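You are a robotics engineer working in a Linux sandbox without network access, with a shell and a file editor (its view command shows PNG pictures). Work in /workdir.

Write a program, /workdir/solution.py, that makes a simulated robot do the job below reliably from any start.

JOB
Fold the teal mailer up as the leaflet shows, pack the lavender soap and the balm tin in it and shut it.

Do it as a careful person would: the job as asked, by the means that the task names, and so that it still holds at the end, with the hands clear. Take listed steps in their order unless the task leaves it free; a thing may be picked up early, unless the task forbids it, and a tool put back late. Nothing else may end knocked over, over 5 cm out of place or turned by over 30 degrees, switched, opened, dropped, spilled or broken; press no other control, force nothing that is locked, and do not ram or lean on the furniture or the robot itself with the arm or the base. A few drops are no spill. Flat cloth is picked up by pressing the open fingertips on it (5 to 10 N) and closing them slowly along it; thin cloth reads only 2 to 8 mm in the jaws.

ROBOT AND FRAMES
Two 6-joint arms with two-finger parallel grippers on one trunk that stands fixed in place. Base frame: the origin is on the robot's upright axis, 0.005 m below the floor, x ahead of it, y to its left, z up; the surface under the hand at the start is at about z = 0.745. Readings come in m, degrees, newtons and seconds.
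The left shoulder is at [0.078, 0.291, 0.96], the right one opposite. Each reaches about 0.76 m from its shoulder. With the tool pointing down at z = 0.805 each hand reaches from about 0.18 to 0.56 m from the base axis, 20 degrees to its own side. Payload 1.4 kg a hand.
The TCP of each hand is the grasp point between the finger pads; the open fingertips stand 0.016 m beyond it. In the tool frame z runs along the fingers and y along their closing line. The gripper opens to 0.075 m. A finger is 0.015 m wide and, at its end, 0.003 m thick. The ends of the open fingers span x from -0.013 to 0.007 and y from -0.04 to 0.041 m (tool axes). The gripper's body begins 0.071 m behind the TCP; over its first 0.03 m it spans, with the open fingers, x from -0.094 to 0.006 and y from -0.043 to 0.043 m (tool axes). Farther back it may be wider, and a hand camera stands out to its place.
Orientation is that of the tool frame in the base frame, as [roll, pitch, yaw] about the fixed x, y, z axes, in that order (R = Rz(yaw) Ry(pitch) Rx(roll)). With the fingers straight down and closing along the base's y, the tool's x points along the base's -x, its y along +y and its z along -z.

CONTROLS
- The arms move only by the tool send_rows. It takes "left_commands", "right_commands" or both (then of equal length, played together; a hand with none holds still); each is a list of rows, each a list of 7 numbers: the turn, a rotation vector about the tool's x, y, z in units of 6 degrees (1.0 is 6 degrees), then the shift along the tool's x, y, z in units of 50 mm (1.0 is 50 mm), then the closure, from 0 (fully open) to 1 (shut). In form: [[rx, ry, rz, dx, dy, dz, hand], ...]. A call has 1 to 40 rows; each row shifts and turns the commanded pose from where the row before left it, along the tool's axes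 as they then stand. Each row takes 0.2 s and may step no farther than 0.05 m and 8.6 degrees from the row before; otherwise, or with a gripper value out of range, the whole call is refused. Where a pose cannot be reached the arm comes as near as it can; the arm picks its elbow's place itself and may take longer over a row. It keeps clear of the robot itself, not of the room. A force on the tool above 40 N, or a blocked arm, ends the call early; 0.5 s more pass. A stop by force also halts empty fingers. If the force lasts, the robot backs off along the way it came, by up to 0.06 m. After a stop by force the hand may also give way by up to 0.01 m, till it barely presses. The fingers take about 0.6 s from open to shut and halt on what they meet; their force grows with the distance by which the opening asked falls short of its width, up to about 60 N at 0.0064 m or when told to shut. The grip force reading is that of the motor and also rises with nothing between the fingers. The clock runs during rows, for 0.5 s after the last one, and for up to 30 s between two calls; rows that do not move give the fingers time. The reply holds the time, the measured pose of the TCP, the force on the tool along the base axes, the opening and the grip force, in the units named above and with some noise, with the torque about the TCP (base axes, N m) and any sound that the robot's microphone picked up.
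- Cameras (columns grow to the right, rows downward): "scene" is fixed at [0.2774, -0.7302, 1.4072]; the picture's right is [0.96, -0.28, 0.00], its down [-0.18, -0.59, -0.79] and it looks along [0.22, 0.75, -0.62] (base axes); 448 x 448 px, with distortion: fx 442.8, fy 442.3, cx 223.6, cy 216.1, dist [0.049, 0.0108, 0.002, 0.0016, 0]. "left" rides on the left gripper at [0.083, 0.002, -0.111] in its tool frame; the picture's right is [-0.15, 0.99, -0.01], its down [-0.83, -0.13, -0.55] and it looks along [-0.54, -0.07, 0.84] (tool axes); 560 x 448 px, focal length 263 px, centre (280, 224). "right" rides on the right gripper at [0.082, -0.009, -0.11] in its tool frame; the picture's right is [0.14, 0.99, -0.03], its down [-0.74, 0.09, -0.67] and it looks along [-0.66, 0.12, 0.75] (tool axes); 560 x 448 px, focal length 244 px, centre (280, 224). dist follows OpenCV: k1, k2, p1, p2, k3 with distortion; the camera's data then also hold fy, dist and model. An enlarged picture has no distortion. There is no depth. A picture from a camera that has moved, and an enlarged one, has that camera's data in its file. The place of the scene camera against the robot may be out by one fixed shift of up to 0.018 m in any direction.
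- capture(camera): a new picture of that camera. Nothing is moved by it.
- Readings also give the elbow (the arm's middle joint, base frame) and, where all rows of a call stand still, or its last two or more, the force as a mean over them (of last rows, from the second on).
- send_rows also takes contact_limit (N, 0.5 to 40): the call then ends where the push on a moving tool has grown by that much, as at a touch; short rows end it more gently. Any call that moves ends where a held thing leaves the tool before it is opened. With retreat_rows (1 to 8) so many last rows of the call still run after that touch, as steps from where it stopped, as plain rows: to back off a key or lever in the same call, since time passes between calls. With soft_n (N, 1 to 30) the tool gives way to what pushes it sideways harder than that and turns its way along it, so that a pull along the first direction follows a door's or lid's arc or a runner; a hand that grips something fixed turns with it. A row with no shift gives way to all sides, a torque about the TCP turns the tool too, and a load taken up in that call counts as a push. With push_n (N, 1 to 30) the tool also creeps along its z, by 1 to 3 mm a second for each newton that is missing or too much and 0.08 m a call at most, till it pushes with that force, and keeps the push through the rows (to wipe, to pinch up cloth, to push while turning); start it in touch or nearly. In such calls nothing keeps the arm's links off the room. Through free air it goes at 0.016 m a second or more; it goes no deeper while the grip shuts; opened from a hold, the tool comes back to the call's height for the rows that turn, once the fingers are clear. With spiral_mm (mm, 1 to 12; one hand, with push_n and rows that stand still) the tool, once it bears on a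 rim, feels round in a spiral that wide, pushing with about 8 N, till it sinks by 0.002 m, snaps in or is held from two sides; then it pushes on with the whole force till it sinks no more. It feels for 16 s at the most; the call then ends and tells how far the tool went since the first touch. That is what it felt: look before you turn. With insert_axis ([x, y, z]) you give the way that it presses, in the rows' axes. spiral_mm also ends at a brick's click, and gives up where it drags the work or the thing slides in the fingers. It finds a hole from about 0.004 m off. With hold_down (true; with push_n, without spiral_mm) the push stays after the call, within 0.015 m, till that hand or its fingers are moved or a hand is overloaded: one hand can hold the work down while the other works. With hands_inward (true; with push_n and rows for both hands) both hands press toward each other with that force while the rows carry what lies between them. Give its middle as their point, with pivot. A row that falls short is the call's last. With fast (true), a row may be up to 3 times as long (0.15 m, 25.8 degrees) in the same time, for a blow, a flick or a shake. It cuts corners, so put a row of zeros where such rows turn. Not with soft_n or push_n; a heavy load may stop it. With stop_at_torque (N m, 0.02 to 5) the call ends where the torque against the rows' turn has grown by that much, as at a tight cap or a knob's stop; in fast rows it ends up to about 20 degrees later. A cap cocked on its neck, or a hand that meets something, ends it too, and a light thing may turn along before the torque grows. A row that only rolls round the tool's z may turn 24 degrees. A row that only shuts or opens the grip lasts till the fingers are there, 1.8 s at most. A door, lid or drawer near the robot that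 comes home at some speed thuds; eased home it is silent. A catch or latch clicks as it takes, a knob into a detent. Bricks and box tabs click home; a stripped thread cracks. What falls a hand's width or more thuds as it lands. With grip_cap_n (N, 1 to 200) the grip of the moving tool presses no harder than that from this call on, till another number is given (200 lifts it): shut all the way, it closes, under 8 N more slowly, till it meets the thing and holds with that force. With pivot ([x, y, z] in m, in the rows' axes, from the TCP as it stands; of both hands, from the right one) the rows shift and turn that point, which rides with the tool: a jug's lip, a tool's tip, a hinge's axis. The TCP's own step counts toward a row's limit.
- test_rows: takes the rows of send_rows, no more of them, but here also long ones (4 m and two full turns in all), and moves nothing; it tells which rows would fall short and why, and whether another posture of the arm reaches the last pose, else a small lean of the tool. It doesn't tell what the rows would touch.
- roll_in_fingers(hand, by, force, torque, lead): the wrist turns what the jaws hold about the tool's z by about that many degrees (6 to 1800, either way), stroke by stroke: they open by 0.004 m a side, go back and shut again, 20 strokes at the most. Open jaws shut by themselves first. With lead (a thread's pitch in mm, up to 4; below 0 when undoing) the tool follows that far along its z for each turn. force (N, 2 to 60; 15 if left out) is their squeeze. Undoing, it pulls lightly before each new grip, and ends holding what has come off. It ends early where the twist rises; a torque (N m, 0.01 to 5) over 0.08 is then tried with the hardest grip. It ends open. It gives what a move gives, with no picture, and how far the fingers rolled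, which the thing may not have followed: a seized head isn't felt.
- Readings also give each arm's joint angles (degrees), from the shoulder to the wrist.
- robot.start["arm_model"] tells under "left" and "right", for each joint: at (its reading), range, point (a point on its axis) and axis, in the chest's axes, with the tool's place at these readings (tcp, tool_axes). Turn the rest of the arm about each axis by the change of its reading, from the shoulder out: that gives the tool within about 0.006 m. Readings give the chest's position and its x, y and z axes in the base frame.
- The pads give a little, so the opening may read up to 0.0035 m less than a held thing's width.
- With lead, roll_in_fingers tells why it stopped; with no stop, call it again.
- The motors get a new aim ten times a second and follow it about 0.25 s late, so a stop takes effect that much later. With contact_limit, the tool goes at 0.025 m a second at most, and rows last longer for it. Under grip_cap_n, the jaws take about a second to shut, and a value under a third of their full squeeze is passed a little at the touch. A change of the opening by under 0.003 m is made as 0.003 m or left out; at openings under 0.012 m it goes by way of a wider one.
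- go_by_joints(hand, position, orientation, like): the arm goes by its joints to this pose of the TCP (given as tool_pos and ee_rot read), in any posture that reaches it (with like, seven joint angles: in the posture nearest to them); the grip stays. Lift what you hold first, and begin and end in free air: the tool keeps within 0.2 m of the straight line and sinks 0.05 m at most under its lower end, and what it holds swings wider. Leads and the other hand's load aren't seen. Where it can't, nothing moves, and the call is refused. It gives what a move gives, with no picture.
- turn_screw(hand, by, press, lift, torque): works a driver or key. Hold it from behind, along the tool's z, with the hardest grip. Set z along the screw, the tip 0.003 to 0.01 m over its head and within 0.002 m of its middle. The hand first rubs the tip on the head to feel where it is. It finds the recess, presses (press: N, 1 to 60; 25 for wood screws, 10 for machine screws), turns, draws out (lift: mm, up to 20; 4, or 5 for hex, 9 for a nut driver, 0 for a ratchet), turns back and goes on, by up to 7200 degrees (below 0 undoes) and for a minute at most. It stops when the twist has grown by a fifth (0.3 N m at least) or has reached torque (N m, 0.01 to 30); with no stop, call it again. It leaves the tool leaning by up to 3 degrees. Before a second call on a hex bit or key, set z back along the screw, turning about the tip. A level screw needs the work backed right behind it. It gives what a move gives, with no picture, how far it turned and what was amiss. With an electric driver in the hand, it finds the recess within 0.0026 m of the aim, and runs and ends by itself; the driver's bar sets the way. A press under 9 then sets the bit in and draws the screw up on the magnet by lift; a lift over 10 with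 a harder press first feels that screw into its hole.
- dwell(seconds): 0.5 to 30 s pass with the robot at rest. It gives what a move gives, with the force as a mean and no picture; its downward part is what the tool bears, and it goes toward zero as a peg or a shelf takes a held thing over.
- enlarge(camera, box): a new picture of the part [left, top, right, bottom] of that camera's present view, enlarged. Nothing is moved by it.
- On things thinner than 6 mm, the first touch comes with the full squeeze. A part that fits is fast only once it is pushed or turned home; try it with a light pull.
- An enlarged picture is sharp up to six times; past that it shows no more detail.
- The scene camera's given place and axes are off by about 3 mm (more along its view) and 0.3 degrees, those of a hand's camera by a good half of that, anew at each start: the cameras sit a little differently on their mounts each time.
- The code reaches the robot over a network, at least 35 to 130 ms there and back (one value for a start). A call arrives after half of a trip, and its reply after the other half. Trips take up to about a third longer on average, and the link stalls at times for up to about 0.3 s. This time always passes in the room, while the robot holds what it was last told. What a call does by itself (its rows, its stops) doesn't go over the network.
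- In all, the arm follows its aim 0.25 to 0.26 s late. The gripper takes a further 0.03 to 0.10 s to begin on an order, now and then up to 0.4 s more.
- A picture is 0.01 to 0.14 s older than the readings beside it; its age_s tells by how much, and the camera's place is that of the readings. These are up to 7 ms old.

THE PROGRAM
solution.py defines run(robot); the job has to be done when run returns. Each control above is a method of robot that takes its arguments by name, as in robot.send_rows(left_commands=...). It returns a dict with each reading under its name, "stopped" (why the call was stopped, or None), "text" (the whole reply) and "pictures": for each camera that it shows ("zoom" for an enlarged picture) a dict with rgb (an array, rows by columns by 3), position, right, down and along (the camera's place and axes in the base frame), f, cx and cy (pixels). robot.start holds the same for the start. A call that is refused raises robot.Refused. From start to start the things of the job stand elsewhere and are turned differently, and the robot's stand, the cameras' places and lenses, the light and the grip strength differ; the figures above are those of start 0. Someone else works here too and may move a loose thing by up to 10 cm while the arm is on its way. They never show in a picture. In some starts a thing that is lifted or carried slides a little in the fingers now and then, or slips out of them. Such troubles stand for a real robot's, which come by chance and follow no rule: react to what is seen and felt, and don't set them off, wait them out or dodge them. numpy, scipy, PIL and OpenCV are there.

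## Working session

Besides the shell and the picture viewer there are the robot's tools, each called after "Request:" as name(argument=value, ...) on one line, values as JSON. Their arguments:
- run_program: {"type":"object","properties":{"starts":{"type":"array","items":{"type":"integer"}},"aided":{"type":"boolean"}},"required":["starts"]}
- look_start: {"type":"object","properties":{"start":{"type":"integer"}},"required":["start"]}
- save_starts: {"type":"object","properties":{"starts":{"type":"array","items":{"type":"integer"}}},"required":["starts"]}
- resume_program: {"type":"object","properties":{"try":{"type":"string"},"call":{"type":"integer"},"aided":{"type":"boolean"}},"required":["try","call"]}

Start 0 reads:
time_s: 0.0
left_tool_pos: [0.2928, 0.1627, 0.9765]
left_ee_rot: [179.5, 0.4, 179.2]
left_wrist_force: [-0.4, 1.1, -0.3]
left_wrist_torque: [0.03, 0.01, -0.01]
left_finger_gap: 0.0751
left_finger_force: 0.1
left_joint angles: [26.8, 7.9, 0.0, 96.8, 75.1, 90.6, 26.0]
left_elbow: [0.11, 0.2751, 1.221]
right_tool_pos: [0.2658, -0.0513, 1.0053]
right_ee_rot: [179.0, 0.0, -179.0]
right_wrist_force: [-0.4, 0.0, -0.1]
right_wrist_torque: [0.01, 0.03, 0.0]
right_finger_gap: 0.0751
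right_finger_force: 0.1
right_joint angles: [44.7, 17.8, 0.0, 78.2, 83.3, 89.3, 43.6]
right_elbow: [0.1312, -0.229, 1.2111]
chest position: [0.0, 0.0001, 0.96]
chest axes: [[1.0, -0.0003, 0.0], [0.0003, 1.0, 0.0], [0.0, 0.0, 1.0]]
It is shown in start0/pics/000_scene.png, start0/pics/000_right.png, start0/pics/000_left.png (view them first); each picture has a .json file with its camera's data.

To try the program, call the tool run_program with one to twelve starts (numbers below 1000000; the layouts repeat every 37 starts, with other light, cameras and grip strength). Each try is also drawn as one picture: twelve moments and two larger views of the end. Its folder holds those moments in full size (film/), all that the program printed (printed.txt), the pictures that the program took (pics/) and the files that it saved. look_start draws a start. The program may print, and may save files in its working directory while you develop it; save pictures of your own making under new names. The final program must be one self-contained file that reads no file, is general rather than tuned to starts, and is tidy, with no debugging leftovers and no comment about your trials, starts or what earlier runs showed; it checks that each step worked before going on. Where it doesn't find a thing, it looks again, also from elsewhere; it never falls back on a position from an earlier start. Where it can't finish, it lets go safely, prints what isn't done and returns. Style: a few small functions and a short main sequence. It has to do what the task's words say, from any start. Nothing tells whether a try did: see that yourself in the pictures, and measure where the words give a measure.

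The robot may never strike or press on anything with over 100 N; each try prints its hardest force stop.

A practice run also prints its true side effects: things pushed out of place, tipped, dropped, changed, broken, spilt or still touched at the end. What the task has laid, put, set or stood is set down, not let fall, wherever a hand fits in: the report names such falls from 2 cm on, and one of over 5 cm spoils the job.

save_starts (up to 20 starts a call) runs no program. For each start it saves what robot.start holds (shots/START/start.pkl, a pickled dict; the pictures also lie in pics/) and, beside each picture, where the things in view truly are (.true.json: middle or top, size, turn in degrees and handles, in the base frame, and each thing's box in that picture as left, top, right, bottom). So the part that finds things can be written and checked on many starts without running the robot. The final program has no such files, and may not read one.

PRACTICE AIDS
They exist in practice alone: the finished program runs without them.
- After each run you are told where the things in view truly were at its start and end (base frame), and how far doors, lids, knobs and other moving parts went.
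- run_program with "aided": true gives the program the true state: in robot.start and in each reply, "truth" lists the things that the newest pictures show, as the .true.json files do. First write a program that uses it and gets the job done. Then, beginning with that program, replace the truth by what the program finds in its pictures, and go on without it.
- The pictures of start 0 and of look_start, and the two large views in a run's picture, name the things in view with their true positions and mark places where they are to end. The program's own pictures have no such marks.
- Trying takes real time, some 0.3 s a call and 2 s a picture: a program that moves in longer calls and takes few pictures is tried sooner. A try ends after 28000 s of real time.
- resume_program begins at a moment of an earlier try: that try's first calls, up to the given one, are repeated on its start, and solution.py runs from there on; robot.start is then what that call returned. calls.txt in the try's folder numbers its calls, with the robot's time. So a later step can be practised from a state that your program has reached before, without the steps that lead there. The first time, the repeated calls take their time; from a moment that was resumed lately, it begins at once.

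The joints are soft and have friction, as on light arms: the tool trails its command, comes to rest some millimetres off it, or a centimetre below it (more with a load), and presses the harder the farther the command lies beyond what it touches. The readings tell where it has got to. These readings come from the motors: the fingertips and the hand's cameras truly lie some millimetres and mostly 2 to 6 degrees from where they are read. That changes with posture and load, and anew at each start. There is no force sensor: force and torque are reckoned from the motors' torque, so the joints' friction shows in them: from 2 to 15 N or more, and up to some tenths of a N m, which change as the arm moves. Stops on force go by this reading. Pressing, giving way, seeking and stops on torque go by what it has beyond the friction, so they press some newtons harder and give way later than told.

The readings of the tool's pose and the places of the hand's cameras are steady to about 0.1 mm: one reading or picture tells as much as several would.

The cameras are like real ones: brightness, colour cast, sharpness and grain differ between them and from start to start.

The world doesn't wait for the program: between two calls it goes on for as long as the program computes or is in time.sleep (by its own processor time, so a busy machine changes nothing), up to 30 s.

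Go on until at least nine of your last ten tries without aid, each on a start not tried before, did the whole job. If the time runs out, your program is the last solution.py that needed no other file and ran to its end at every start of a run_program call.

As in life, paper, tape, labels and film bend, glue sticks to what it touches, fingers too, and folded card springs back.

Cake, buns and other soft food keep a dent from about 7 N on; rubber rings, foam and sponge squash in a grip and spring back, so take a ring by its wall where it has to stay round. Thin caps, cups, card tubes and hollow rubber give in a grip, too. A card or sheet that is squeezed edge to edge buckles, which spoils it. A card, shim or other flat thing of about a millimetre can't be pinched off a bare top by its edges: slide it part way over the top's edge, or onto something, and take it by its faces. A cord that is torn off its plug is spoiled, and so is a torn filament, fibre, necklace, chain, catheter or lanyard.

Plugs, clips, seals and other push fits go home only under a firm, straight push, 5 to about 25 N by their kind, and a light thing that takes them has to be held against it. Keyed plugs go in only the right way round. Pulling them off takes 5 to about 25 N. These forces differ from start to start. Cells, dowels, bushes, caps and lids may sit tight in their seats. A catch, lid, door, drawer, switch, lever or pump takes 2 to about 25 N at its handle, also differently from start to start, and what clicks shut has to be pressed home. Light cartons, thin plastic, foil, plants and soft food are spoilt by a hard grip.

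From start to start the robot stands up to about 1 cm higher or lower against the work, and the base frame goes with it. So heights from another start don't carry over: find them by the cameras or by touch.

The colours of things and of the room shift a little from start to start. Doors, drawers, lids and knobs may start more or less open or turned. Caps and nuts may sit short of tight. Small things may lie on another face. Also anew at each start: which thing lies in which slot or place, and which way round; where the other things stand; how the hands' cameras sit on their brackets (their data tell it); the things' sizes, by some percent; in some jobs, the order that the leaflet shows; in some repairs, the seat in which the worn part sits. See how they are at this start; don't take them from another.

```bash
cd /workdir && ls -laR . | head -50 && cat start0/pics/*.json
```

```text
.:
total 16
drwxr-xr-x  4 agent agent 4096 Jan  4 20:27 .
drwxr-xr-x 22 root  root  4096 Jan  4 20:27 ..
drwxr-xr-x  2 agent agent 4096 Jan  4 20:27 pics
drwxr-xr-x  3 agent agent 4096 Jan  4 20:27 start0

./pics:
total 8
drwxr-xr-x 2 agent agent 4096 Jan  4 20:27 .
drwxr-xr-x 4 agent agent 4096 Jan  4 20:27 ..

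./start0:
total 12
drwxr-xr-x 3 agent agent 4096 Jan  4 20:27 .
drwxr-xr-x 4 agent agent 4096 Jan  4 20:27 ..
drwxr-xr-x 2 agent agent 4096 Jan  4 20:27 pics

./start0/pics:
total 1076
drwxr-xr-x 2 agent agent   4096 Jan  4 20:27 .
drwxr-xr-x 3 agent agent   4096 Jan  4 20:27 ..
-rw-r--r-- 1 agent agent    199 Jan  1  1970 000_left.json
-rw-r--r-- 1 agent agent 376390 Jan  1  1970 000_left.png
-rw-r--r-- 1 agent agent    195 Jan  1  1970 000_right.json
-rw-r--r-- 1 agent agent 396984 Jan  1  1970 000_right.png
-rw-r--r-- 1 agent agent    273 Jan  1  1970 000_scene.json
-rw-r--r-- 1 agent agent 305140 Jan  1  1970 000_scene.png
{"position": [0.2088, 0.1645, 1.0879], "right": [0.1646, 0.9861, 0.0196], "down": [0.8194, -0.1477, 0.5539], "along": [0.5491, -0.0751, -0.8324], "f": 263.4, "cx": 280.0, "cy": 224.0, "age_s": 0.044}{"position": [0.1849, -0.0621, 1.1138], "right": [-0.1588, 0.9862, 0.046], "down": [0.7395, 0.088, 0.6674], "along": [0.6541, 0.14, -0.7433], "f": 243.6, "cx": 280.0, "cy": 224.0, "age_s": 0.051}{"position": [0.2774, -0.7302, 1.4072], "right": [0.9587, -0.2843, 0.0], "down": [-0.1759, -0.5932, -0.7856], "along": [0.2233, 0.7532, -0.6187], "f": 442.8, "cx": 223.6, "cy": 216.1, "fy": 442.3, "dist": [0.049, 0.0108, 0.002, 0.0016, 0], "model": "radial", "age_s": 0.03}
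```

View /workdir/start0/pics/000_scene.png

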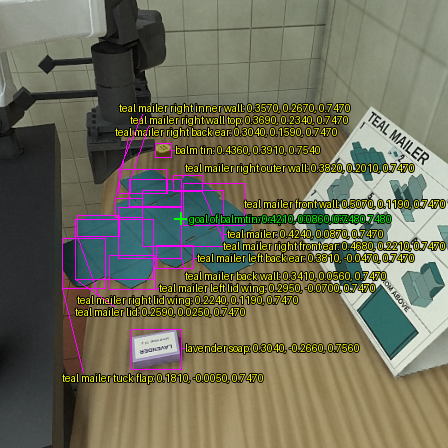

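View /workdir/start0/pics/000_right.png

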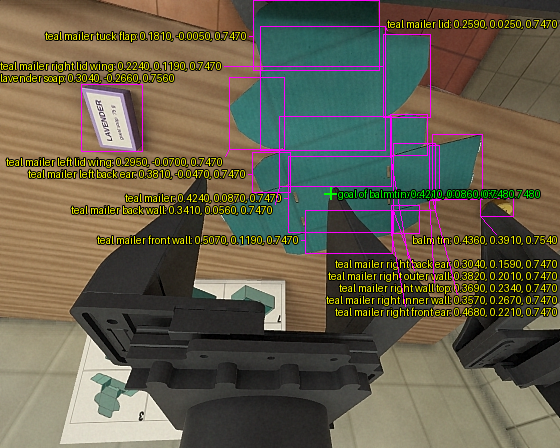

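View /workdir/start0/pics/000_left.png

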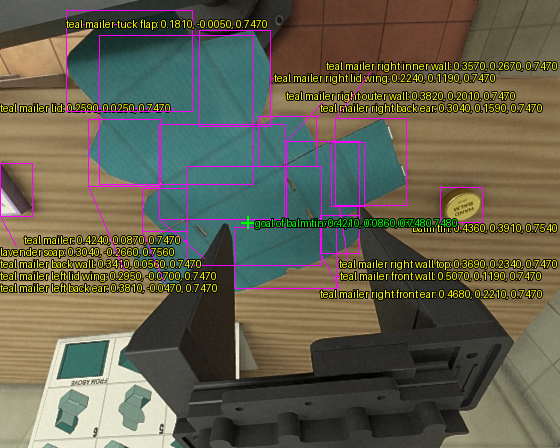

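Request:
save_starts(starts=[0,1,2,3,4,5,6,7,8,9,10,11,12,13,14,15,16,17,18,19])

```text
shots/0: start.pkl, pics/000_scene.true.json, pics/000_right.true.json, pics/000_left.true.json
shots/1: start.pkl, pics/000_scene.true.json, pics/000_right.true.json, pics/000_left.true.json
shots/2: start.pkl, pics/000_scene.true.json, pics/000_right.true.json, pics/000_left.true.json
shots/3: start.pkl, pics/000_scene.true.json, pics/000_right.true.json, pics/000_left.true.json
shots/4: start.pkl, pics/000_scene.true.json, pics/000_right.true.json, pics/000_left.true.json
shots/5: start.pkl, pics/000_scene.true.json, pics/000_right.true.json, pics/000_left.true.json
shots/6: start.pkl, pics/000_scene.true.json, pics/000_right.true.json, pics/000_left.true.json
shots/7: start.pkl, pics/000_scene.true.json, pics/000_right.true.json, pics/000_left.true.json
shots/8: start.pkl, pics/000_scene.true.json, pics/000_right.true.json, pics/000_left.true.json
shots/9: start.pkl, pics/000_scene.true.json, pics/000_right.true.json, pics/000_left.true.json
shots/10: start.pkl, pics/000_scene.true.json, pics/000_right.true.json, pics/000_left.true.json
shots/11: start.pkl, pics/000_scene.true.json, pics/000_right.true.json, pics/000_left.true.json
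shots/12: start.pkl, pics/000_scene.true.json, pics/000_right.true.json, pics/000_left.true.json
shots/13: start.pkl, pics/000_scene.true.json, pics/000_right.true.json, pics/000_left.true.json
shots/14: start.pkl, pics/000_scene.true.json, pics/000_right.true.json, pics/000_left.true.json
shots/15: start.pkl, pics/000_scene.true.json, pics/000_right.true.json, pics/000_left.true.json
shots/16: start.pkl, pics/000_scene.true.json, pics/000_right.true.json, pics/000_left.true.json
shots/17: start.pkl, pics/000_scene.true.json, pics/000_right.true.json, pics/000_left.true.json
shots/18: start.pkl, pics/000_scene.true.json, pics/000_right.true.json, pics/000_left.true.json
shots/19: start.pkl, pics/000_scene.true.json, pics/000_right.true.json, pics/000_left.true.json
```

```bash
cd /workdir && ls -R . | head -60; nproc; free -g; python3 -c "import sys; print(sys.version)"; pip list 2>/dev/null
```

```text
.:
pics
shots
start0

./pics:

./shots:
0
1
10
11
12
13
14
15
16
17
18
19
2
3
4
5
6
7
8
9

./shots/0:
pics
start.pkl

./shots/0/pics:
000_left.json
000_left.png
000_left.true.json
000_right.json
000_right.png
000_right.true.json
000_scene.json
000_scene.png
000_scene.true.json

./shots/1:
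pics
start.pkl

./shots/1/pics:
000_left.json
000_left.png
000_left.true.json
000_right.json
000_right.png
000_right.true.json
000_scene.json
000_scene.png
000_scene.true.json

./shots/10:
2
               total        used        free      shared  buff/cache   available
Mem:               3           0           3           0           0           3
Swap:              0           0           0
3.13.15 (main, Aug  5 2026, 12:25:43) [GCC 15.3.0]
```

```bash
cd /workdir && cat shots/0/pics/000_scene.true.json; echo; python3 -c "
import pickle
s=pickle.load(open('shots/0/start.pkl','rb'))
for k,v in s.items():
    if k!='pictures': print(k,':',v)
for k,v in s['pictures'].items(): print(k,{a:b for a,b in v.items() if a!='rgb'})
import numpy,scipy,cv2,PIL; print(numpy.__version__,scipy.__version__,cv2.__version__)
"; python3 -c "import matplotlib"; python3 -c "import mujoco"; which gcc
```

```text
{"time_s": 0.0, "things": [{"name": "teal mailer", "centre": [0.424, 0.087, 0.747], "size": [0.176, 0.113, 0.003], "yaw": 111.0, "tilt": 0, "foot_top_z": [0.745, 0.748], "box": [142, 190, 223, 246]}, {"name": "lavender soap", "centre": [0.304, -0.266, 0.756], "size": [0.077, 0.049, 0.021], "yaw": 176.0, "tilt": 0, "foot_top_z": [0.745, 0.767], "box": [131, 329, 181, 369]}, {"name": "teal mailer inside", "top": [0.421, 0.086, 0.748], "size": [0.132, 0.086], "yaw": 111.0}, {"name": "balm tin", "centre": [0.436, 0.391, 0.754], "size": [0.049, 0.049, 0.018], "yaw": -72.0, "tilt": 0, "foot_top_z": [0.745, 0.763], "box": [155, 143, 171, 157]}, {"name": "teal mailer right back ear", "centre": [0.304, 0.159, 0.747], "handles": [[0.3, 0.179, 0.747]], "moves": "turns", "axis": [0.94, 0.35, 0.0], "pivot": [0.311, 0.135, 0.747], "now": 0.0, "shut_open": [90.0, 0.0], "box": [115, 198, 142, 217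]}, {"name": "teal mailer right lid wing", "centre": [0.224, 0.119, 0.747], "handles": [[0.205, 0.138, 0.747]], "moves": "turns", "axis": [0.94, 0.35, 0.0], "pivot": [0.234, 0.098, 0.747], "now": 0.0, "shut_open": [90.0, 0.0], "box": [77, 215, 119, 236]}, {"name": "teal mailer right outer wall", "centre": [0.382, 0.201, 0.747], "moves": "turns", "axis": [0.94, 0.35, 0.0], "pivot": [0.393, 0.17, 0.747], "now": -0.0, "shut_open": [90.0, 0.0], "box": [129, 179, 181, 206]}, {"name": "teal mailer right wall top", "centre": [0.369, 0.234, 0.747], "moves": "turns", "axis": [0.94, 0.35, 0.0], "pivot": [0.37, 0.231, 0.747], "now": 0.0, "shut_open": [90.0, 0.0], "box": [130, 179, 167, 193]}, {"name": "teal mailer back wall", "centre": [0.341, 0.056, 0.747], "moves": "turns", "axis": [-0.35, 0.94, 0.0], "pivot": [0.372, 0.067, 0.747], "now": -0.0, "shut_open": [90.0, 0.0], "box": [118, 207, 181, 258]}, {"name": "teal mailer left lid wing", "centre": [0.295, -0.07, 0.747], "handles": [[0.293, -0.096, 0.747]], "moves": "turns", "axis": [-0.94, -0.35, 0.0], "pivot": [0.288, -0.046, 0.747], "now": 0.0, "shut_open": [90.0, 0.0], "box": [109, 255, 155, 289]}, {"name": "teal mailer right inner wall", "centre": [0.357, 0.267, 0.747], "handles": [[0.348, 0.29, 0.747]], "moves": "turns", "axis": [0.94, 0.35, 0.0], "pivot": [0.368, 0.237, 0.747], "now": 0.0, "shut_open": [90.0, 0.0], "box": [119, 169, 166, 193]}, {"name": "teal mailer lid", "centre": [0.259, 0.025, 0.747], "moves": "turns", "axis": [-0.35, 0.94, 0.0], "pivot": [0.311, 0.044, 0.747], "now": -0.0, "shut_open": [90.0, 0.0], "box": [75, 219, 153, 279]}, {"name": "teal mailer tuck flap", "centre": [0.181, -0.005, 0.747], "handles": [[0.161, -0.012, 0.747]], "moves": "turns", "axis": [-0.35, 0.94, 0.0], "pivot": [0.208, 0.006, 0.747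], "now": -0.0, "shut_open": [90.0, 0.0], "box": [62, 238, 105, 288]}, {"name": "teal mailer left back ear", "centre": [0.381, -0.047, 0.747], "handles": [[0.392, -0.063, 0.747]], "moves": "turns", "axis": [-0.94, -0.35, 0.0], "pivot": [0.371, -0.024, 0.747], "now": 0.0, "shut_open": [90.0, 0.0], "box": [156, 245, 193, 268]}, {"name": "teal mailer right front ear", "centre": [0.468, 0.221, 0.747], "handles": [[0.457, 0.238, 0.747]], "moves": "turns", "axis": [0.94, 0.35, 0.0], "pivot": [0.478, 0.198, 0.747], "now": -0.0, "shut_open": [90.0, 0.0], "box": [173, 175, 202, 191]}, {"name": "teal mailer front wall", "centre": [0.507, 0.119, 0.747], "moves": "turns", "axis": [0.35, -0.94, 0.0], "pivot": [0.477, 0.107, 0.747], "now": 0.0, "shut_open": [90.0, 0.0], "box": [183, 183, 244, 225]}]}
stopped : None
text : time_s: 0.0
left_tool_pos: [0.2928, 0.1627, 0.9765]
left_ee_rot: [179.5, 0.4, 179.2]
left_wrist_force: [-0.4, 1.1, -0.3]
left_wrist_torque: [0.03, 0.01, -0.01]
left_finger_gap: 0.0751
left_finger_force: 0.1
left_joint angles: [26.8, 7.9, 0.0, 96.8, 75.1, 90.6, 26.0]
left_elbow: [0.11, 0.2751, 1.221]
right_tool_pos: [0.2658, -0.0513, 1.0053]
right_ee_rot: [179.0, 0.0, -179.0]
right_wrist_force: [-0.4, 0.0, -0.1]
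right_wrist_torque: [0.01, 0.03, 0.0]
right_finger_gap: 0.0751
right_finger_force: 0.1
right_joint angles: [44.7, 17.8, 0.0, 78.2, 83.3, 89.3, 43.6]
right_elbow: [0.1312, -0.229, 1.2111]
chest position: [0.0, 0.0001, 0.96]
chest axes: [[1.0, -0.0003, 0.0], [0.0003, 1.0, 0.0], [0.0, 0.0, 1.0]]
time_s : 0.0
left_tool_pos : [0.2928, 0.1627, 0.9765]
left_ee_rot : [179.5, 0.4, 179.2]
left_wrist_force : [-0.4, 1.1, -0.3]
left_wrist_torque : [0.03, 0.01, -0.01]
left_finger_gap : 0.0751
left_finger_force : 0.1
left_joint angles : [26.8, 7.9, 0.0, 96.8, 75.1, 90.6, 26.0]
left_elbow : [0.11, 0.2751, 1.221]
right_tool_pos : [0.2658, -0.0513, 1.0053]
right_ee_rot : [179.0, 0.0, -179.0]
right_wrist_force : [-0.4, 0.0, -0.1]
right_wrist_torque : [0.01, 0.03, 0.0]
right_finger_gap : 0.0751
right_finger_force : 0.1
right_joint angles : [44.7, 17.8, 0.0, 78.2, 83.3, 89.3, 43.6]
right_elbow : [0.1312, -0.229, 1.2111]
chest position : [0.0, 0.0001, 0.96]
chest axes : [[1.0, -0.0003, 0.0], [0.0003, 1.0, 0.0], [0.0, 0.0, 1.0]]
arm_model : {'left': {'at': [26.78, 7.94, 0.0, 96.82, 75.12, 90.58, 25.99], 'range': [[-148.0, 173.0], [-88.0, 118.0], [0.0, 0.0], [2.0, 175.0], [-88.0, 88.0], [2.0, 178.0], [-118.0, 118.0]], 'point': [[0.06, 0.3, -0.0409], [0.0778, 0.291, 0.0], [0.0778, 0.291, 0.0], [0.1104, 0.2745, 0.2615], [0.3356, 0.1609, 0.2571], [0.371, 0.1431, 0.1832], [0.3359, 0.1611, 0.1478]], 'axis': [[0.0, 0.0, -1.0], [0.4506, 0.8927, 0.0], [0.0, 0.0, 0.0], [0.4506, 0.8927, 0.0], [0.4506, 0.8927, 0.0], [0.8927, -0.4506, 0.0021], [-0.0065, -0.0081, 0.9999]], 'slides': [False, False, False, False, False, False, False], 'tcp': [0.2928, 0.1628, 0.0165], 'tool_axes': [[-0.9999, 0.0137, -0.0064], [0.0137, 0.9999, 0.0082], [0.0065, 0.0081, -0.9999]]}, 'right': {'at': [44.66, 17.77, 0.0, 78.22, 83.34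, 89.3, 43.64], 'range': [[-148.0, 173.0], [-88.0, 118.0], [0.0, 0.0], [2.0, 175.0], [-88.0, 88.0], [2.0, 178.0], [-118.0, 118.0]], 'point': [[0.06, -0.3, -0.0409], [0.0742, -0.2859, 0.0], [0.0742, -0.2859, 0.0], [0.1315, -0.2293, 0.2514], [0.3093, -0.0536, 0.2855], [0.338, -0.0252, 0.2119], [0.3099, -0.0524, 0.1762]], 'axis': [[0.0, 0.0, 1.0], [-0.7029, 0.7113, 0.0], [0.0, 0.0, 0.0], [-0.7029, 0.7113, 0.0], [-0.7029, 0.7113, 0.0], [-0.7112, -0.7029, -0.0116], [-0.0004, 0.0169, -0.9999]], 'slides': [False, False, False, False, False, False, False], 'tcp': [0.2659, -0.051, 0.0452], 'tool_axes': [[-0.9998, -0.0179, 0.0001], [-0.0179, 0.9997, 0.0169], [-0.0004, 0.0169, -0.9999]]}}
scene {'position': array([ 0.2774, -0.7302,  1.4072]), 'right': array([ 0.9587, -0.2843,  0.    ]), 'down': array([-0.1759, -0.5932, -0.7856]), 'along': array([ 0.2233,  0.7532, -0.6187]), 'f': 442.8, 'cx': 223.6, 'cy': 216.1, 'fy': 442.3, 'dist': array([0.049 , 0.0108, 0.002 , 0.0016, 0.    ]), 'model': 'radial', 'age_s': 0.03}
right {'position': array([ 0.1849, -0.0621,  1.1138]), 'right': array([-0.1588,  0.9862,  0.046 ]), 'down': array([0.7395, 0.088 , 0.6674]), 'along': array([ 0.6541,  0.14  , -0.7433]), 'f': 243.6, 'cx': 280.0, 'cy': 224.0, 'age_s': 0.051}
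left {'position': array([0.2088, 0.1645, 1.0879]), 'right': array([0.1646, 0.9861, 0.0196]), 'down': array([ 0.8194, -0.1477,  0.5539]), 'along': array([ 0.5491, -0.0751, -0.8324]), 'f': 263.4, 'cx': 280.0, 'cy': 224.0, 'age_s': 0.044}
2.3.5 1.16.1 4.12.0Traceback (most recent call last):
  File "<string>", line 1, in <module>
    import matplotlib
ModuleNotFoundError: No module named 'matplotlib'
which: no gcc in (/usr/local/sbin:/usr/local/bin:/usr/sbin:/usr/bin:/sbin:/bin)
```

```bash
cd /workdir && mkdir -p tmp && python3 -c "
from PIL import Image
W=Image.new('RGB',(448*4,448*3))
for i in range(12):
    W.paste(Image.open(f'shots/{i}/pics/000_scene.png'),(448*(i%4),448*(i//4)))
W.save('tmp/scenes.png')
"
```

```text
(no output)
```

View /workdir/tmp/scenes.png

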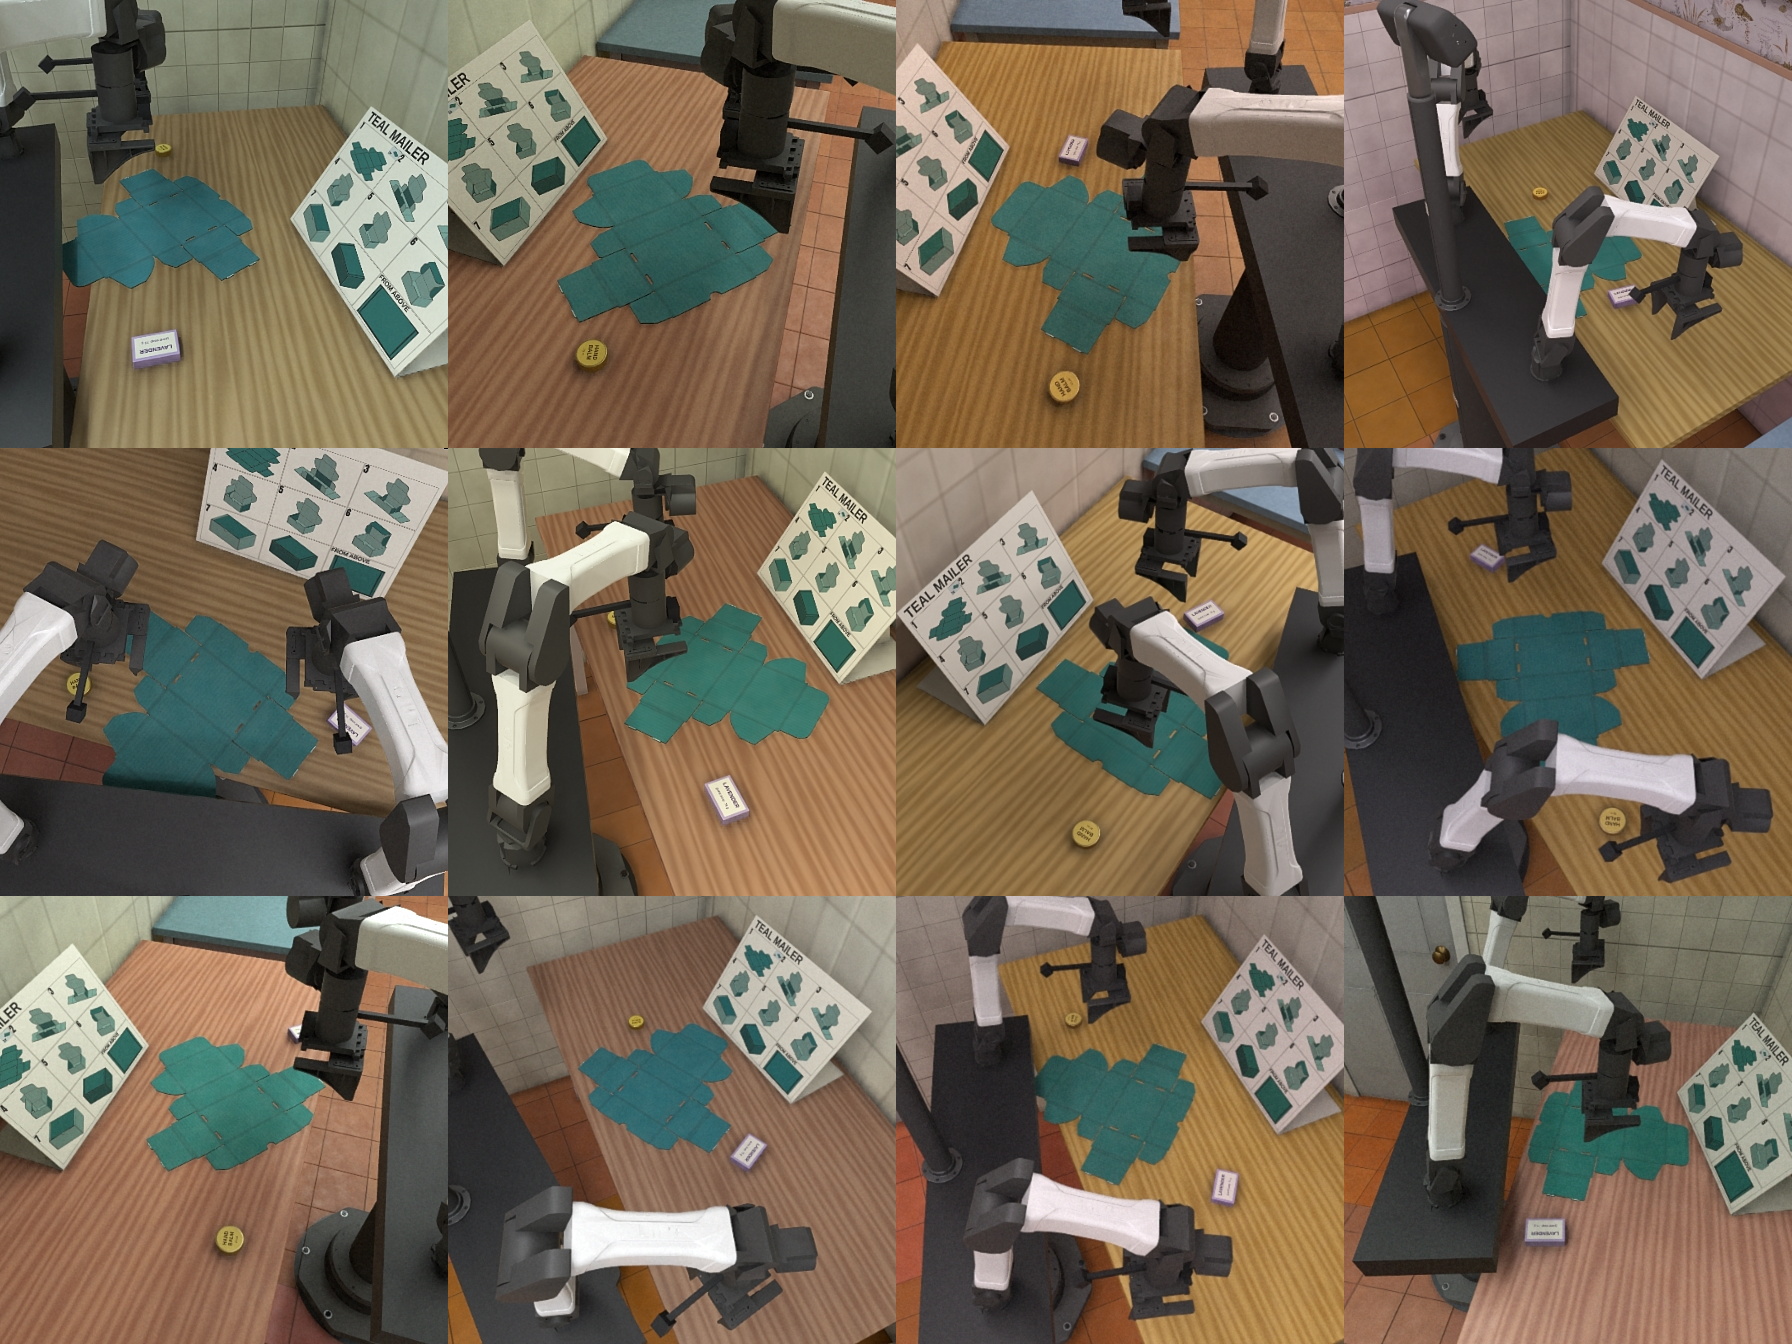

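```bash
cd /workdir && cat > solution.py <<'EOF'
from PIL import Image
import json
def run(robot):
    def sv(r,n,k='zoom'):
        Image.fromarray(r['pictures'][k]['rgb']).save(n+'.png')
        print(n, r['pictures'][k]['rgb'].shape, {a:b for a,b in r['pictures'][k].items() if a!='rgb'})
    r=robot.enlarge(camera='scene', box=[300,20,448,210]); sv(r,'leaf')
    print(r['text'])
    r=robot.enlarge(camera='scene', box=[300,30,380,110]); sv(r,'leaf1')
    r=robot.enlarge(camera='scene', box=[350,60,430,140]); sv(r,'leaf2')
    r=robot.enlarge(camera='scene', box=[250,70,330,150]); sv(r,'leaf3')
    r=robot.enlarge(camera='scene', box=[290,100,370,180]); sv(r,'leaf4')
    r=robot.enlarge(camera='scene', box=[120,110,290,270]); sv(r,'blank')
    print(json.dumps(r.get('truth')))
    print([a for a in dir(robot) if not a.startswith('_')])
EOF
python3 - <<'EOF'
import json,pickle
for i in range(20):
    th={}
    for c in ('scene','left','right'):
        for t in json.load(open(f'/workdir/shots/{i}/pics/000_{c}.true.json'))['things']: th[t['name']]=t
    m=th.get('teal mailer',{}); s=th.get('lavender soap',{}); b=th.get('balm tin',{})
    st=pickle.load(open(f'/workdir/shots/{i}/start.pkl','rb'))
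    print(i,m.get('centre'),m.get('size'),m.get('yaw'),'|',s.get('centre'),s.get('size'),'|',b.get('centre'),b.get('size'), [n for n in th if 'teal' not in n and n not in('lavender soap','balm tin')], st['pictures']['scene']['position'])
EOF
```

```text
0 [0.424, 0.087, 0.747] [0.176, 0.113, 0.003] 111.0 | [0.304, -0.266, 0.756] [0.077, 0.049, 0.021] | [0.436, 0.391, 0.754] [0.049, 0.049, 0.018] [] [ 0.2774 -0.7302  1.4072]
1 [0.441, -0.004, 0.748] [0.176, 0.113, 0.003] -132.0 | [0.339, -0.403, 0.758] [0.079, 0.05, 0.023] | [0.503, 0.25, 0.755] [0.049, 0.049, 0.018] [] [0.2547 0.6044 1.4582]
2 [0.396, 0.016, 0.739] [0.176, 0.113, 0.003] -121.0 | [0.492, -0.276, 0.747] [0.079, 0.051, 0.02] | [0.509, 0.293, 0.747] [0.053, 0.053, 0.019] [] [0.452  0.5335 1.5752]
3 [0.251, 0.115, 0.749] [0.176, 0.113, 0.003] -98.0 | [0.388, -0.111, 0.758] [0.079, 0.051, 0.022] | [0.396, 0.421, 0.756] [0.053, 0.053, 0.017] [] [-0.3057 -1.0571  1.9483]
4 [0.373, -0.005, 0.741] [0.176, 0.113, 0.003] 58.0 | [0.335, -0.278, 0.75] [0.077, 0.049, 0.022] | [0.356, 0.276, 0.749] [0.051, 0.051, 0.019] [] [ 0.2017 -0.0336  1.7717]
5 [0.439, 0.144, 0.733] [0.176, 0.113, 0.003] -132.0 | [0.411, -0.209, 0.742] [0.083, 0.053, 0.021] | [0.281, 0.329, 0.741] [0.054, 0.054, 0.019] [] [ 0.1922 -0.8038  1.7468]
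6 [0.404, -0.042, 0.738] [0.176, 0.113, 0.003] 164.0 | [0.346, -0.379, 0.748] [0.081, 0.052, 0.023] | [0.402, 0.222, 0.745] [0.053, 0.053, 0.017] [] [0.2    0.6304 1.8677]
7 [0.395, 0.124, 0.736] [0.176, 0.113, 0.003] 166.0 | [0.334, 0.462, 0.745] [0.076, 0.049, 0.022] | [0.372, -0.307, 0.743] [0.056, 0.056, 0.017] [] [ 0.1413 -0.6852  1.9441]
8 [0.469, -0.003, 0.738] [0.176, 0.113, 0.003] -131.0 | [0.368, -0.319, 0.748] [0.076, 0.049, 0.022] | [0.411, 0.317, 0.746] [0.053, 0.053, 0.019] [] [0.3238 0.633  1.515 ]
9 [0.485, 0.068, 0.751] [0.176, 0.113, 0.003] -70.0 | [0.592, -0.214, 0.761] [0.084, 0.054, 0.024] | [0.588, 0.316, 0.758] [0.048, 0.048, 0.017] [] [ 0.1554 -0.507   1.724 ]
10 [0.415, 0.167, 0.746] [0.176, 0.113, 0.003] 57.0 | [0.578, -0.096, 0.755] [0.081, 0.052, 0.021] | [0.283, 0.497, 0.753] [0.051, 0.051, 0.017] [] [ 0.2582 -0.6656  1.9386]
11 [0.345, -0.018, 0.74] [0.176, 0.113, 0.003] -104.0 | [0.251, -0.329, 0.75] [0.084, 0.054, 0.023] | [0.483, 0.165, 0.748] [0.055, 0.055, 0.019] [] [ 0.2823 -0.7464  1.5122]
12 [0.356, 0.236, 0.748] [0.176, 0.113, 0.003] -145.0 | [0.357, -0.119, 0.756] [0.084, 0.054, 0.021] | [0.47, 0.489, 0.754] [0.054, 0.054, 0.017] [] [0.111  0.4278 1.7605]
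13 [0.441, 0.032, 0.75] [0.176, 0.113, 0.003] -37.0 | [0.39, -0.237, 0.76] [0.079, 0.051, 0.023] | [0.517, 0.404, 0.758] [0.049, 0.049, 0.019] [] [0.1055 0.6382 1.4938]
14 [0.371, 0.108, 0.733] [0.176, 0.113, 0.003] -30.0 | [0.309, -0.096, 0.742] [0.083, 0.053, 0.022] | [0.305, 0.397, 0.74] [0.055, 0.055, 0.018] [] [-0.2901 -0.3973  1.8056]
15 [0.359, 0.005, 0.744] [0.176, 0.113, 0.003] -127.0 | [0.306, -0.362, 0.754] [0.075, 0.048, 0.023] | [0.29, 0.377, 0.752] [0.055, 0.055, 0.018] [] [ 0.1269 -1.3927  1.8343]
16 [0.448, 0.0, 0.741] [0.176, 0.113, 0.003] -49.0 | [0.511, -0.287, 0.75] [0.079, 0.051, 0.02] | [0.555, 0.397, 0.749] [0.048, 0.048, 0.019] [] [0.3695 0.6053 1.6525]
17 [0.504, 0.068, 0.749] [0.176, 0.113, 0.003] 175.0 | [0.298, -0.403, 0.759] [0.08, 0.051, 0.023] | [0.366, 0.314, 0.756] [0.051, 0.051, 0.017] [] [0.2741 0.6419 1.5308]
18 [0.438, -0.179, 0.747] [0.176, 0.113, 0.003] 3.0 | [0.4, 0.192, 0.758] [0.074, 0.047, 0.024] | [0.37, -0.457, 0.755] [0.048, 0.048, 0.019] [] [-0.1386 -1.0042  1.5684]
19 [0.405, -0.096, 0.741] [0.176, 0.113, 0.003] -113.0 | [0.359, 0.233, 0.751] [0.083, 0.053, 0.023] | [0.345, -0.371, 0.749] [0.055, 0.055, 0.019] [] [-0.1181 -0.7247  1.9154]
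```

Request:
run_program(starts=[9], aided=true)

```text
start 9: the program ran to its end; ended at 1 s after 6 calls; force stops 0; side effects: none; picture: runs/002_start9/film.png
truly, at the start (base frame, m): teal mailer middle [0.485, 0.068, 0.751], turned -70.0 degrees; lavender soap middle [0.592, -0.214, 0.761], turned -162.0 degrees; teal mailer inside top [0.489, 0.07, 0.752], turned -70.0 degrees; balm tin middle [0.588, 0.316, 0.758], turned 156.0 degrees; teal mailer left inner wall middle [0.418, 0.248, 0.751], turned to 0.0 degrees (shut 90.0, open 0.0); teal mailer left wall top middle [0.431, 0.215, 0.751], turned to 0.0 degrees (shut 90.0, open 0.0)
truly, at the end (base frame, m): teal mailer middle [0.485, 0.068, 0.751], turned -70.0 degrees; lavender soap middle [0.592, -0.214, 0.761], turned -162.0 degrees; teal mailer inside top [0.489, 0.07, 0.752], turned -70.0 degrees; balm tin middle [0.588, 0.316, 0.758], turned 156.0 degrees; teal mailer left inner wall middle [0.418, 0.248, 0.751], turned to 0.0 degrees (shut 90.0, open 0.0); teal mailer left wall top middle [0.431, 0.215, 0.751], turned to 0.0 degrees (shut 90.0, open 0.0)
truly, parts that move: teal mailer left inner wall turns from 90 (shut) to 0 (open) degrees: 0 at the start, 0 to 0 on the way, 0 at the end; teal mailer left wall top turns from 90 (shut) to 0 (open) degrees: 0 at the start, 0 to 0 on the way, 0 at the end
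24 ]), 'right': array([ 0.8355, -0.5495,  0.    ]), 'down': array([-0.4673, -0.7104, -0.5262]), 'along': array([ 0.2892,  0.4397, -0.8503]), 'f': 1015.4, 'cx': -93.7, 'cy': 469.2, 'age_s': 0.091}
2.37 times; it has an f, cx and cy of its own
leaf1 (448, 448, 3) {'position': array([ 0.1554, -0.507 ,  1.724 ]), 'right': array([ 0.8355, -0.5495,  0.    ]), 'down': array([-0.4673, -0.7104, -0.5262]), 'along': array([ 0.2892,  0.4397, -0.8503]), 'f': 2414.5, 'cx': -459.9, 'cy': 1060.1, 'age_s': 0.081}
leaf2 (448, 448, 3) {'position': array([ 0.1554, -0.507 ,  1.724 ]), 'right': array([ 0.8355, -0.5495,  0.    ]), 'down': array([-0.4673, -0.7104, -0.5262]), 'along': array([ 0.2892,  0.4397, -0.8503]), 'f': 2407.1, 'cx': -735.4, 'cy': 889.5, 'age_s': 0.07}
leaf3 (448, 448, 3) {'position': array([ 0.1554, -0.507 ,  1.724 ]), 'right': array([ 0.8355, -0.5495,  0.    ]), 'down': array([-0.4673, -0.7104, -0.5262]), 'along': array([ 0.2892,  0.4397, -0.8503]), 'f': 2404.6, 'cx': -179.7, 'cy': 834.9, 'age_s': 0.07}
leaf4 (448, 448, 3) {'position': array([ 0.1554, -0.507 ,  1.724 ]), 'right': array([ 0.8355, -0.5495,  0.    ]), 'down': array([-0.4673, -0.7104, -0.5262]), 'along': array([ 0.2892,  0.4397, -0.8503]), 'f': 2399.7, 'cx': -401.5, 'cy': 666.0, 'age_s': 0.059}
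blank (448, 448, 3) {'position': array([ 0.1554, -0.507 ,  1.724 ]), 'right': array([ 0.8355, -0.5495,  0.    ]), 'down': array([-0.4673, -0.7104, -0.5262]), 'along': array([ 0.2892,  0.4397, -0.8503]), 'f': 1132.2, 'cx': 257.4, 'cy': 300.5, 'age_s': 0.049}
[{"name": "teal mailer", "centre": [0.485, 0.068, 0.751], "size": [0.176, 0.113, 0.003], "yaw": -70.0, "tilt": 0, "foot_top_z": [0.749, 0.752]}, {"name": "lavender soap", "centre": [0.592, -0.214, 0.761], "size": [0.084, 0.054, 0.024], "yaw": -162.0, "tilt": 0, "foot_top_z": [0.749, 0.773]}, {"name": "teal mailer inside", "top": [0.489, 0.07, 0.752], "size": [0.132, 0.086], "yaw": -70.0}, {"name": "balm tin", "centre": [0.588, 0.316, 0.758], "size": [0.048, 0.048, 0.017], "yaw": 156.0, "tilt": 0, "foot_top_z": [0.749, 0.766]}, {"name": "teal mailer left inner wall", "centre": [0.418, 0.248, 0.751], "handles": [[0.41, 0.271, 0.751]], "moves": "turns", "axis": [0.94, 0.35, 0.0], "pivot": [0.429, 0.218, 0.751], "now": 0.0, "shut_open": [90.0, 0.0]}, {"name": "teal mailer left wall top", "centre": [0.431, 0.215, 0.751], "moves": "turns", "axis": [0.94, 0.35, 0.0], "pivot": [0.432, 0.212, 0.751], "now": 0.0, "shut_open": [90.0, 0.0]}]
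['Refused', 'start']
```

```bash
cd /workdir && ls -R runs/002_start9 | head -50; python3 -c "
from PIL import Image
import glob
W=Image.new('RGB',(448*3,448*2))
for i,n in enumerate(['leaf','leaf1','leaf2','leaf3','leaf4','blank']):
    W.paste(Image.open(glob.glob(f'runs/002_start9/**/{n}.png',recursive=True)[0]),(448*(i%3),448*(i//3)))
W.save('tmp/a.png')
"
```

```text
runs/002_start9:
blank.png
calls.txt
film
film.png
leaf.png
leaf1.png
leaf2.png
leaf3.png
leaf4.png
pics
printed.txt
solution.py

runs/002_start9/film:
00_0s.png
01_0s.png
02_0s.png
03_0s.png
04_0s.png
05_0s.png
06_1s.png
07_1s.png
08_1s.png
09_1s.png
10_1s.png
11_1s.png

runs/002_start9/pics:
000_left.json
000_left.png
000_right.json
000_right.png
000_scene.json
000_scene.png
001_zoom.json
001_zoom.png
002_zoom.json
002_zoom.png
003_zoom.json
003_zoom.png
004_zoom.json
004_zoom.png
005_zoom.json
005_zoom.png
006_zoom.json
006_zoom.png
```

View /workdir/tmp/a.png

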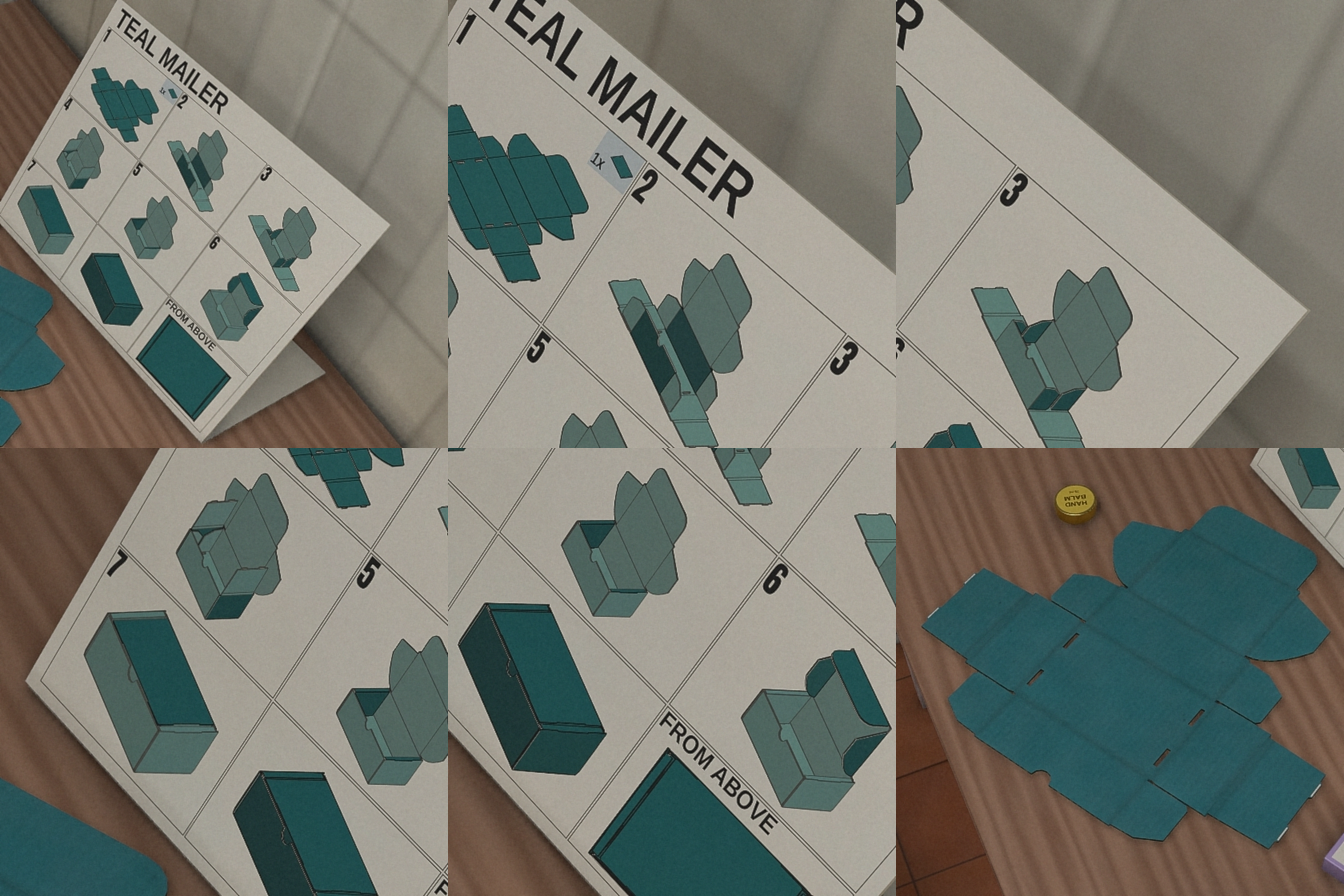

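```bash
cd /workdir && python3 - <<'EOF'
import json,pickle,numpy as np
from collections import defaultdict
acc=defaultdict(lambda: defaultdict(list))
for i in range(20):
    th={}
    for c in ('scene','left','right'):
        for t in json.load(open(f'/workdir/shots/{i}/pics/000_{c}.true.json'))['things']: th[t['name']]=t
    m=th['teal mailer']; c=np.array(m['centre']); a=np.radians(m['yaw'])
    # refine yaw
    n=[k for k in th if 'pivot' in th[k]]
    print(i,len(n),end='; ')
    es=[]
    for k,off in (('teal mailer tuck flap',90),('teal mailer right inner wall',0),('teal mailer left inner wall',180)):
        if k in th:
            d=np.array(th[k]['handles'][0])-c; es.append((np.arctan2(d[1],d[0])-np.radians(off)-a+np.pi)%(2*np.pi)-np.pi)
    if not es: continue
    a+=np.mean(es)
    R=np.array([[np.cos(a),-np.sin(a),0],[np.sin(a),np.cos(a),0],[0,0,1]])
    for k,t in th.items():
        if 'pivot' in t:
            acc[k]['pivot'].append(R.T@(np.array(t['pivot'])-c)); acc[k]['centre'].append(R.T@(np.array(t['centre'])-c)); acc[k]['axis'].append(R.T@np.array(t['axis']))
            if 'handles' in t: acc[k]['h'].append(R.T@(np.array(t['handles'][0])-c))
print()
np.set_printoptions(precision=1,suppress=True)
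for k in sorted(acc):
    print(k[12:].ljust(18),len(acc[k]['pivot']),*[f"{a}={np.mean(v,0)*(1000 if a!='axis' else 1)}" for a,v in acc[k].items()])
EOF
```

```text
0 12; 1 12; 2 12; 3 8; 4 12; 5 12; 6 12; 7 12; 8 12; 9 2; 10 12; 11 12; 12 12; 13 12; 14 12; 15 12; 16 12; 17 12; 18 12; 19 12; 
back wall          18 pivot=[-0.1 56.6  0. ] centre=[-0.  89.1  0. ] axis=[1. 0. 0.]
front wall         17 pivot=[ -0.1 -56.4   0. ] centre=[ -0.1 -88.7   0. ] axis=[-1. -0.  0.]
left back ear      14 pivot=[-85.   89.5   0. ] centre=[-109.9   87.5    0. ] axis=[-0.  1.  0.] h=[-129.4   83.6    0. ]
left front ear     13 pivot=[-85.  -89.8   0. ] centre=[-110.2  -87.7    0. ] axis=[-0.  1.  0.] h=[-129.6  -83.8    0. ]
left inner wall    10 pivot=[-160.1   -0.2    0. ] centre=[-192.3   -0.1    0. ] axis=[-0.  1.  0.] h=[-216.5   -0.1    0. ]
left lid wing      8 pivot=[-76.9 174.8   0. ] centre=[-100.9  176.5    0. ] axis=[-0.  1.  0.] h=[-125.1  187.7    0. ]
left outer wall    15 pivot=[-88.5  -0.2   0. ] centre=[-121.1   -0.1    0. ] axis=[-0.  1.  0.]
left wall top      13 pivot=[-153.4    0.1    0. ] centre=[-157.    0.    0.] axis=[-0.  1.  0.]
lid                12 pivot=[ -0.2 121.4   0. ] centre=[  0.1 176.5   0. ] axis=[1. 0. 0.]
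right back ear     16 pivot=[84.8 89.7  0. ] centre=[109.8  87.6   0. ] axis=[ 0. -1.  0.] h=[129.4  83.8   0. ]
right front ear    17 pivot=[ 84.8 -89.8   0. ] centre=[109.9 -87.8   0. ] axis=[ 0. -1.  0.] h=[129.4 -83.8   0. ]
right inner wall   17 pivot=[160.   -0.1   0. ] centre=[192.  -0.   0.] axis=[ 0. -1.  0.] h=[216.3  -0.    0. ]
right lid wing     12 pivot=[ 77.1 174.7   0. ] centre=[101.  176.6   0. ] axis=[ 0. -1.  0.] h=[124.7 187.8   0. ]
right outer wall   19 pivot=[88.2 -0.1  0. ] centre=[121.   -0.1   0. ] axis=[ 0. -1.  0.]
right wall top     18 pivot=[153.3  -0.1   0. ] centre=[156.9  -0.1   0. ] axis=[ 0. -1.  0.]
tuck flap          7 pivot=[  0.  231.1   0. ] centre=[ -0.1 260.3   0. ] axis=[1. 0. 0.] h=[  0.1 281.4   0. ]
```

```bash
cd /workdir && cat > solution.py <<'EOF'
from PIL import Image
import json, time, pickle, os
import numpy as np
from scipy.spatial.transform import Rotation as Ro
np.set_printoptions(precision=4,suppress=True,linewidth=200)
def pose(r,h): return np.array(r[h+'_tool_pos']), Ro.from_euler('xyz',r[h+'_ee_rot'],degrees=True).as_matrix()
def rows(p0,R0,p1,R1,g,step=0.03,ang=7):
    rv=Ro.from_matrix(R0.T@R1).as_rotvec()
    n=int(max(1,np.ceil(np.linalg.norm(p1-p0)/step),np.ceil(np.degrees(np.linalg.norm(rv))/ang)))
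    out=[];R=R0
    for i in range(n):
        out.append([*(np.degrees(rv/n)/6),*(R.T@(p1-p0)/n/0.05),g]); R=R@Ro.from_rotvec(rv/n).as_matrix()
    return [[float(x) for x in r] for r in out]
def run(robot):
    print(os.getcwd())
    def sv(r,n,k='zoom'):
        Image.fromarray(r['pictures'][k]['rgb']).save(n+'.png')
    r=robot.start
    cmd={h:pose(r,h) for h in('left','right')}
    D=np.diag([-1.,1,-1])
    def go(h,p,R,g):
        t=time.time()
        r=robot.send_rows(**{h+'_commands':rows(*cmd[h],np.array(p),R,g)}); cmd[h]=(np.array(p),R)
        q,Q=pose(r,h)
        print(h,p,q-p,np.degrees(Ro.from_matrix(Q@R.T).as_rotvec()),r[h+'_wrist_force'],r[h+'_joint angles'],r['stopped'],r['time_s'],round(time.time()-t,2),list(r['pictures']),len(r.get('truth',[])))
        return r
    r=go('right',[0.35,-0.15,0.95],D,0)
    print(r['text']); print(list(r))
    for i in range(4): r=go('right',[0.35,-0.15,0.95],D,0)
    for i in range(6): r=go('right',[0.35,-0.15,0.95+0.002*i],D,0)
    for i in range(6): r=go('right',[0.35,-0.15+0.002*i,0.96],D,0)
    for i in range(6): r=go('right',[0.35,-0.14-0.002*i,0.96],D,0)
    r=go('left',[0.40,0.25,0.95],D,0)
    sc=robot.start['pictures']['scene']
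    def zoom(p,n,w=50):
        d=np.array(p)-sc['position']; u=sc['cx']+sc['f']*d@sc['right']/(d@sc['along']); v=sc['cy']+sc['f']*d@sc['down']/(d@sc['along'])
        t=time.time()
        z=robot.enlarge(camera='scene',box=[int(u-w),int(v-w),int(u+w),int(v+w)]); sv(z,n); print('pic',time.time()-t,len(z['truth']))
        pickle.dump((r,z),open(n+'.pkl','wb'))
    k=0
    for yaw,g in ((-30,0),(-30,1),(15,1),(60,1),(60,0)):
        R=Ro.from_euler('z',yaw,degrees=True).as_matrix()@D
        R=Ro.from_rotvec(np.radians(-40)*sc['right']).as_matrix()@R
        r=go('left',[0.38,0.0,0.9],R,g); r=go('left',[0.38,0.0,0.9],R,g)
        zoom(np.array([0.38,0.0,0.9])+R@[-0.02,0,-0.06],f'g{k}',60);k+=1
    r=robot.capture(camera='scene'); print(r['text'],list(r),len(r['truth']))
    r=robot.dwell(seconds=0.5); print(len(r.get('truth',[])))
EOF
```

```text
(no output)
```

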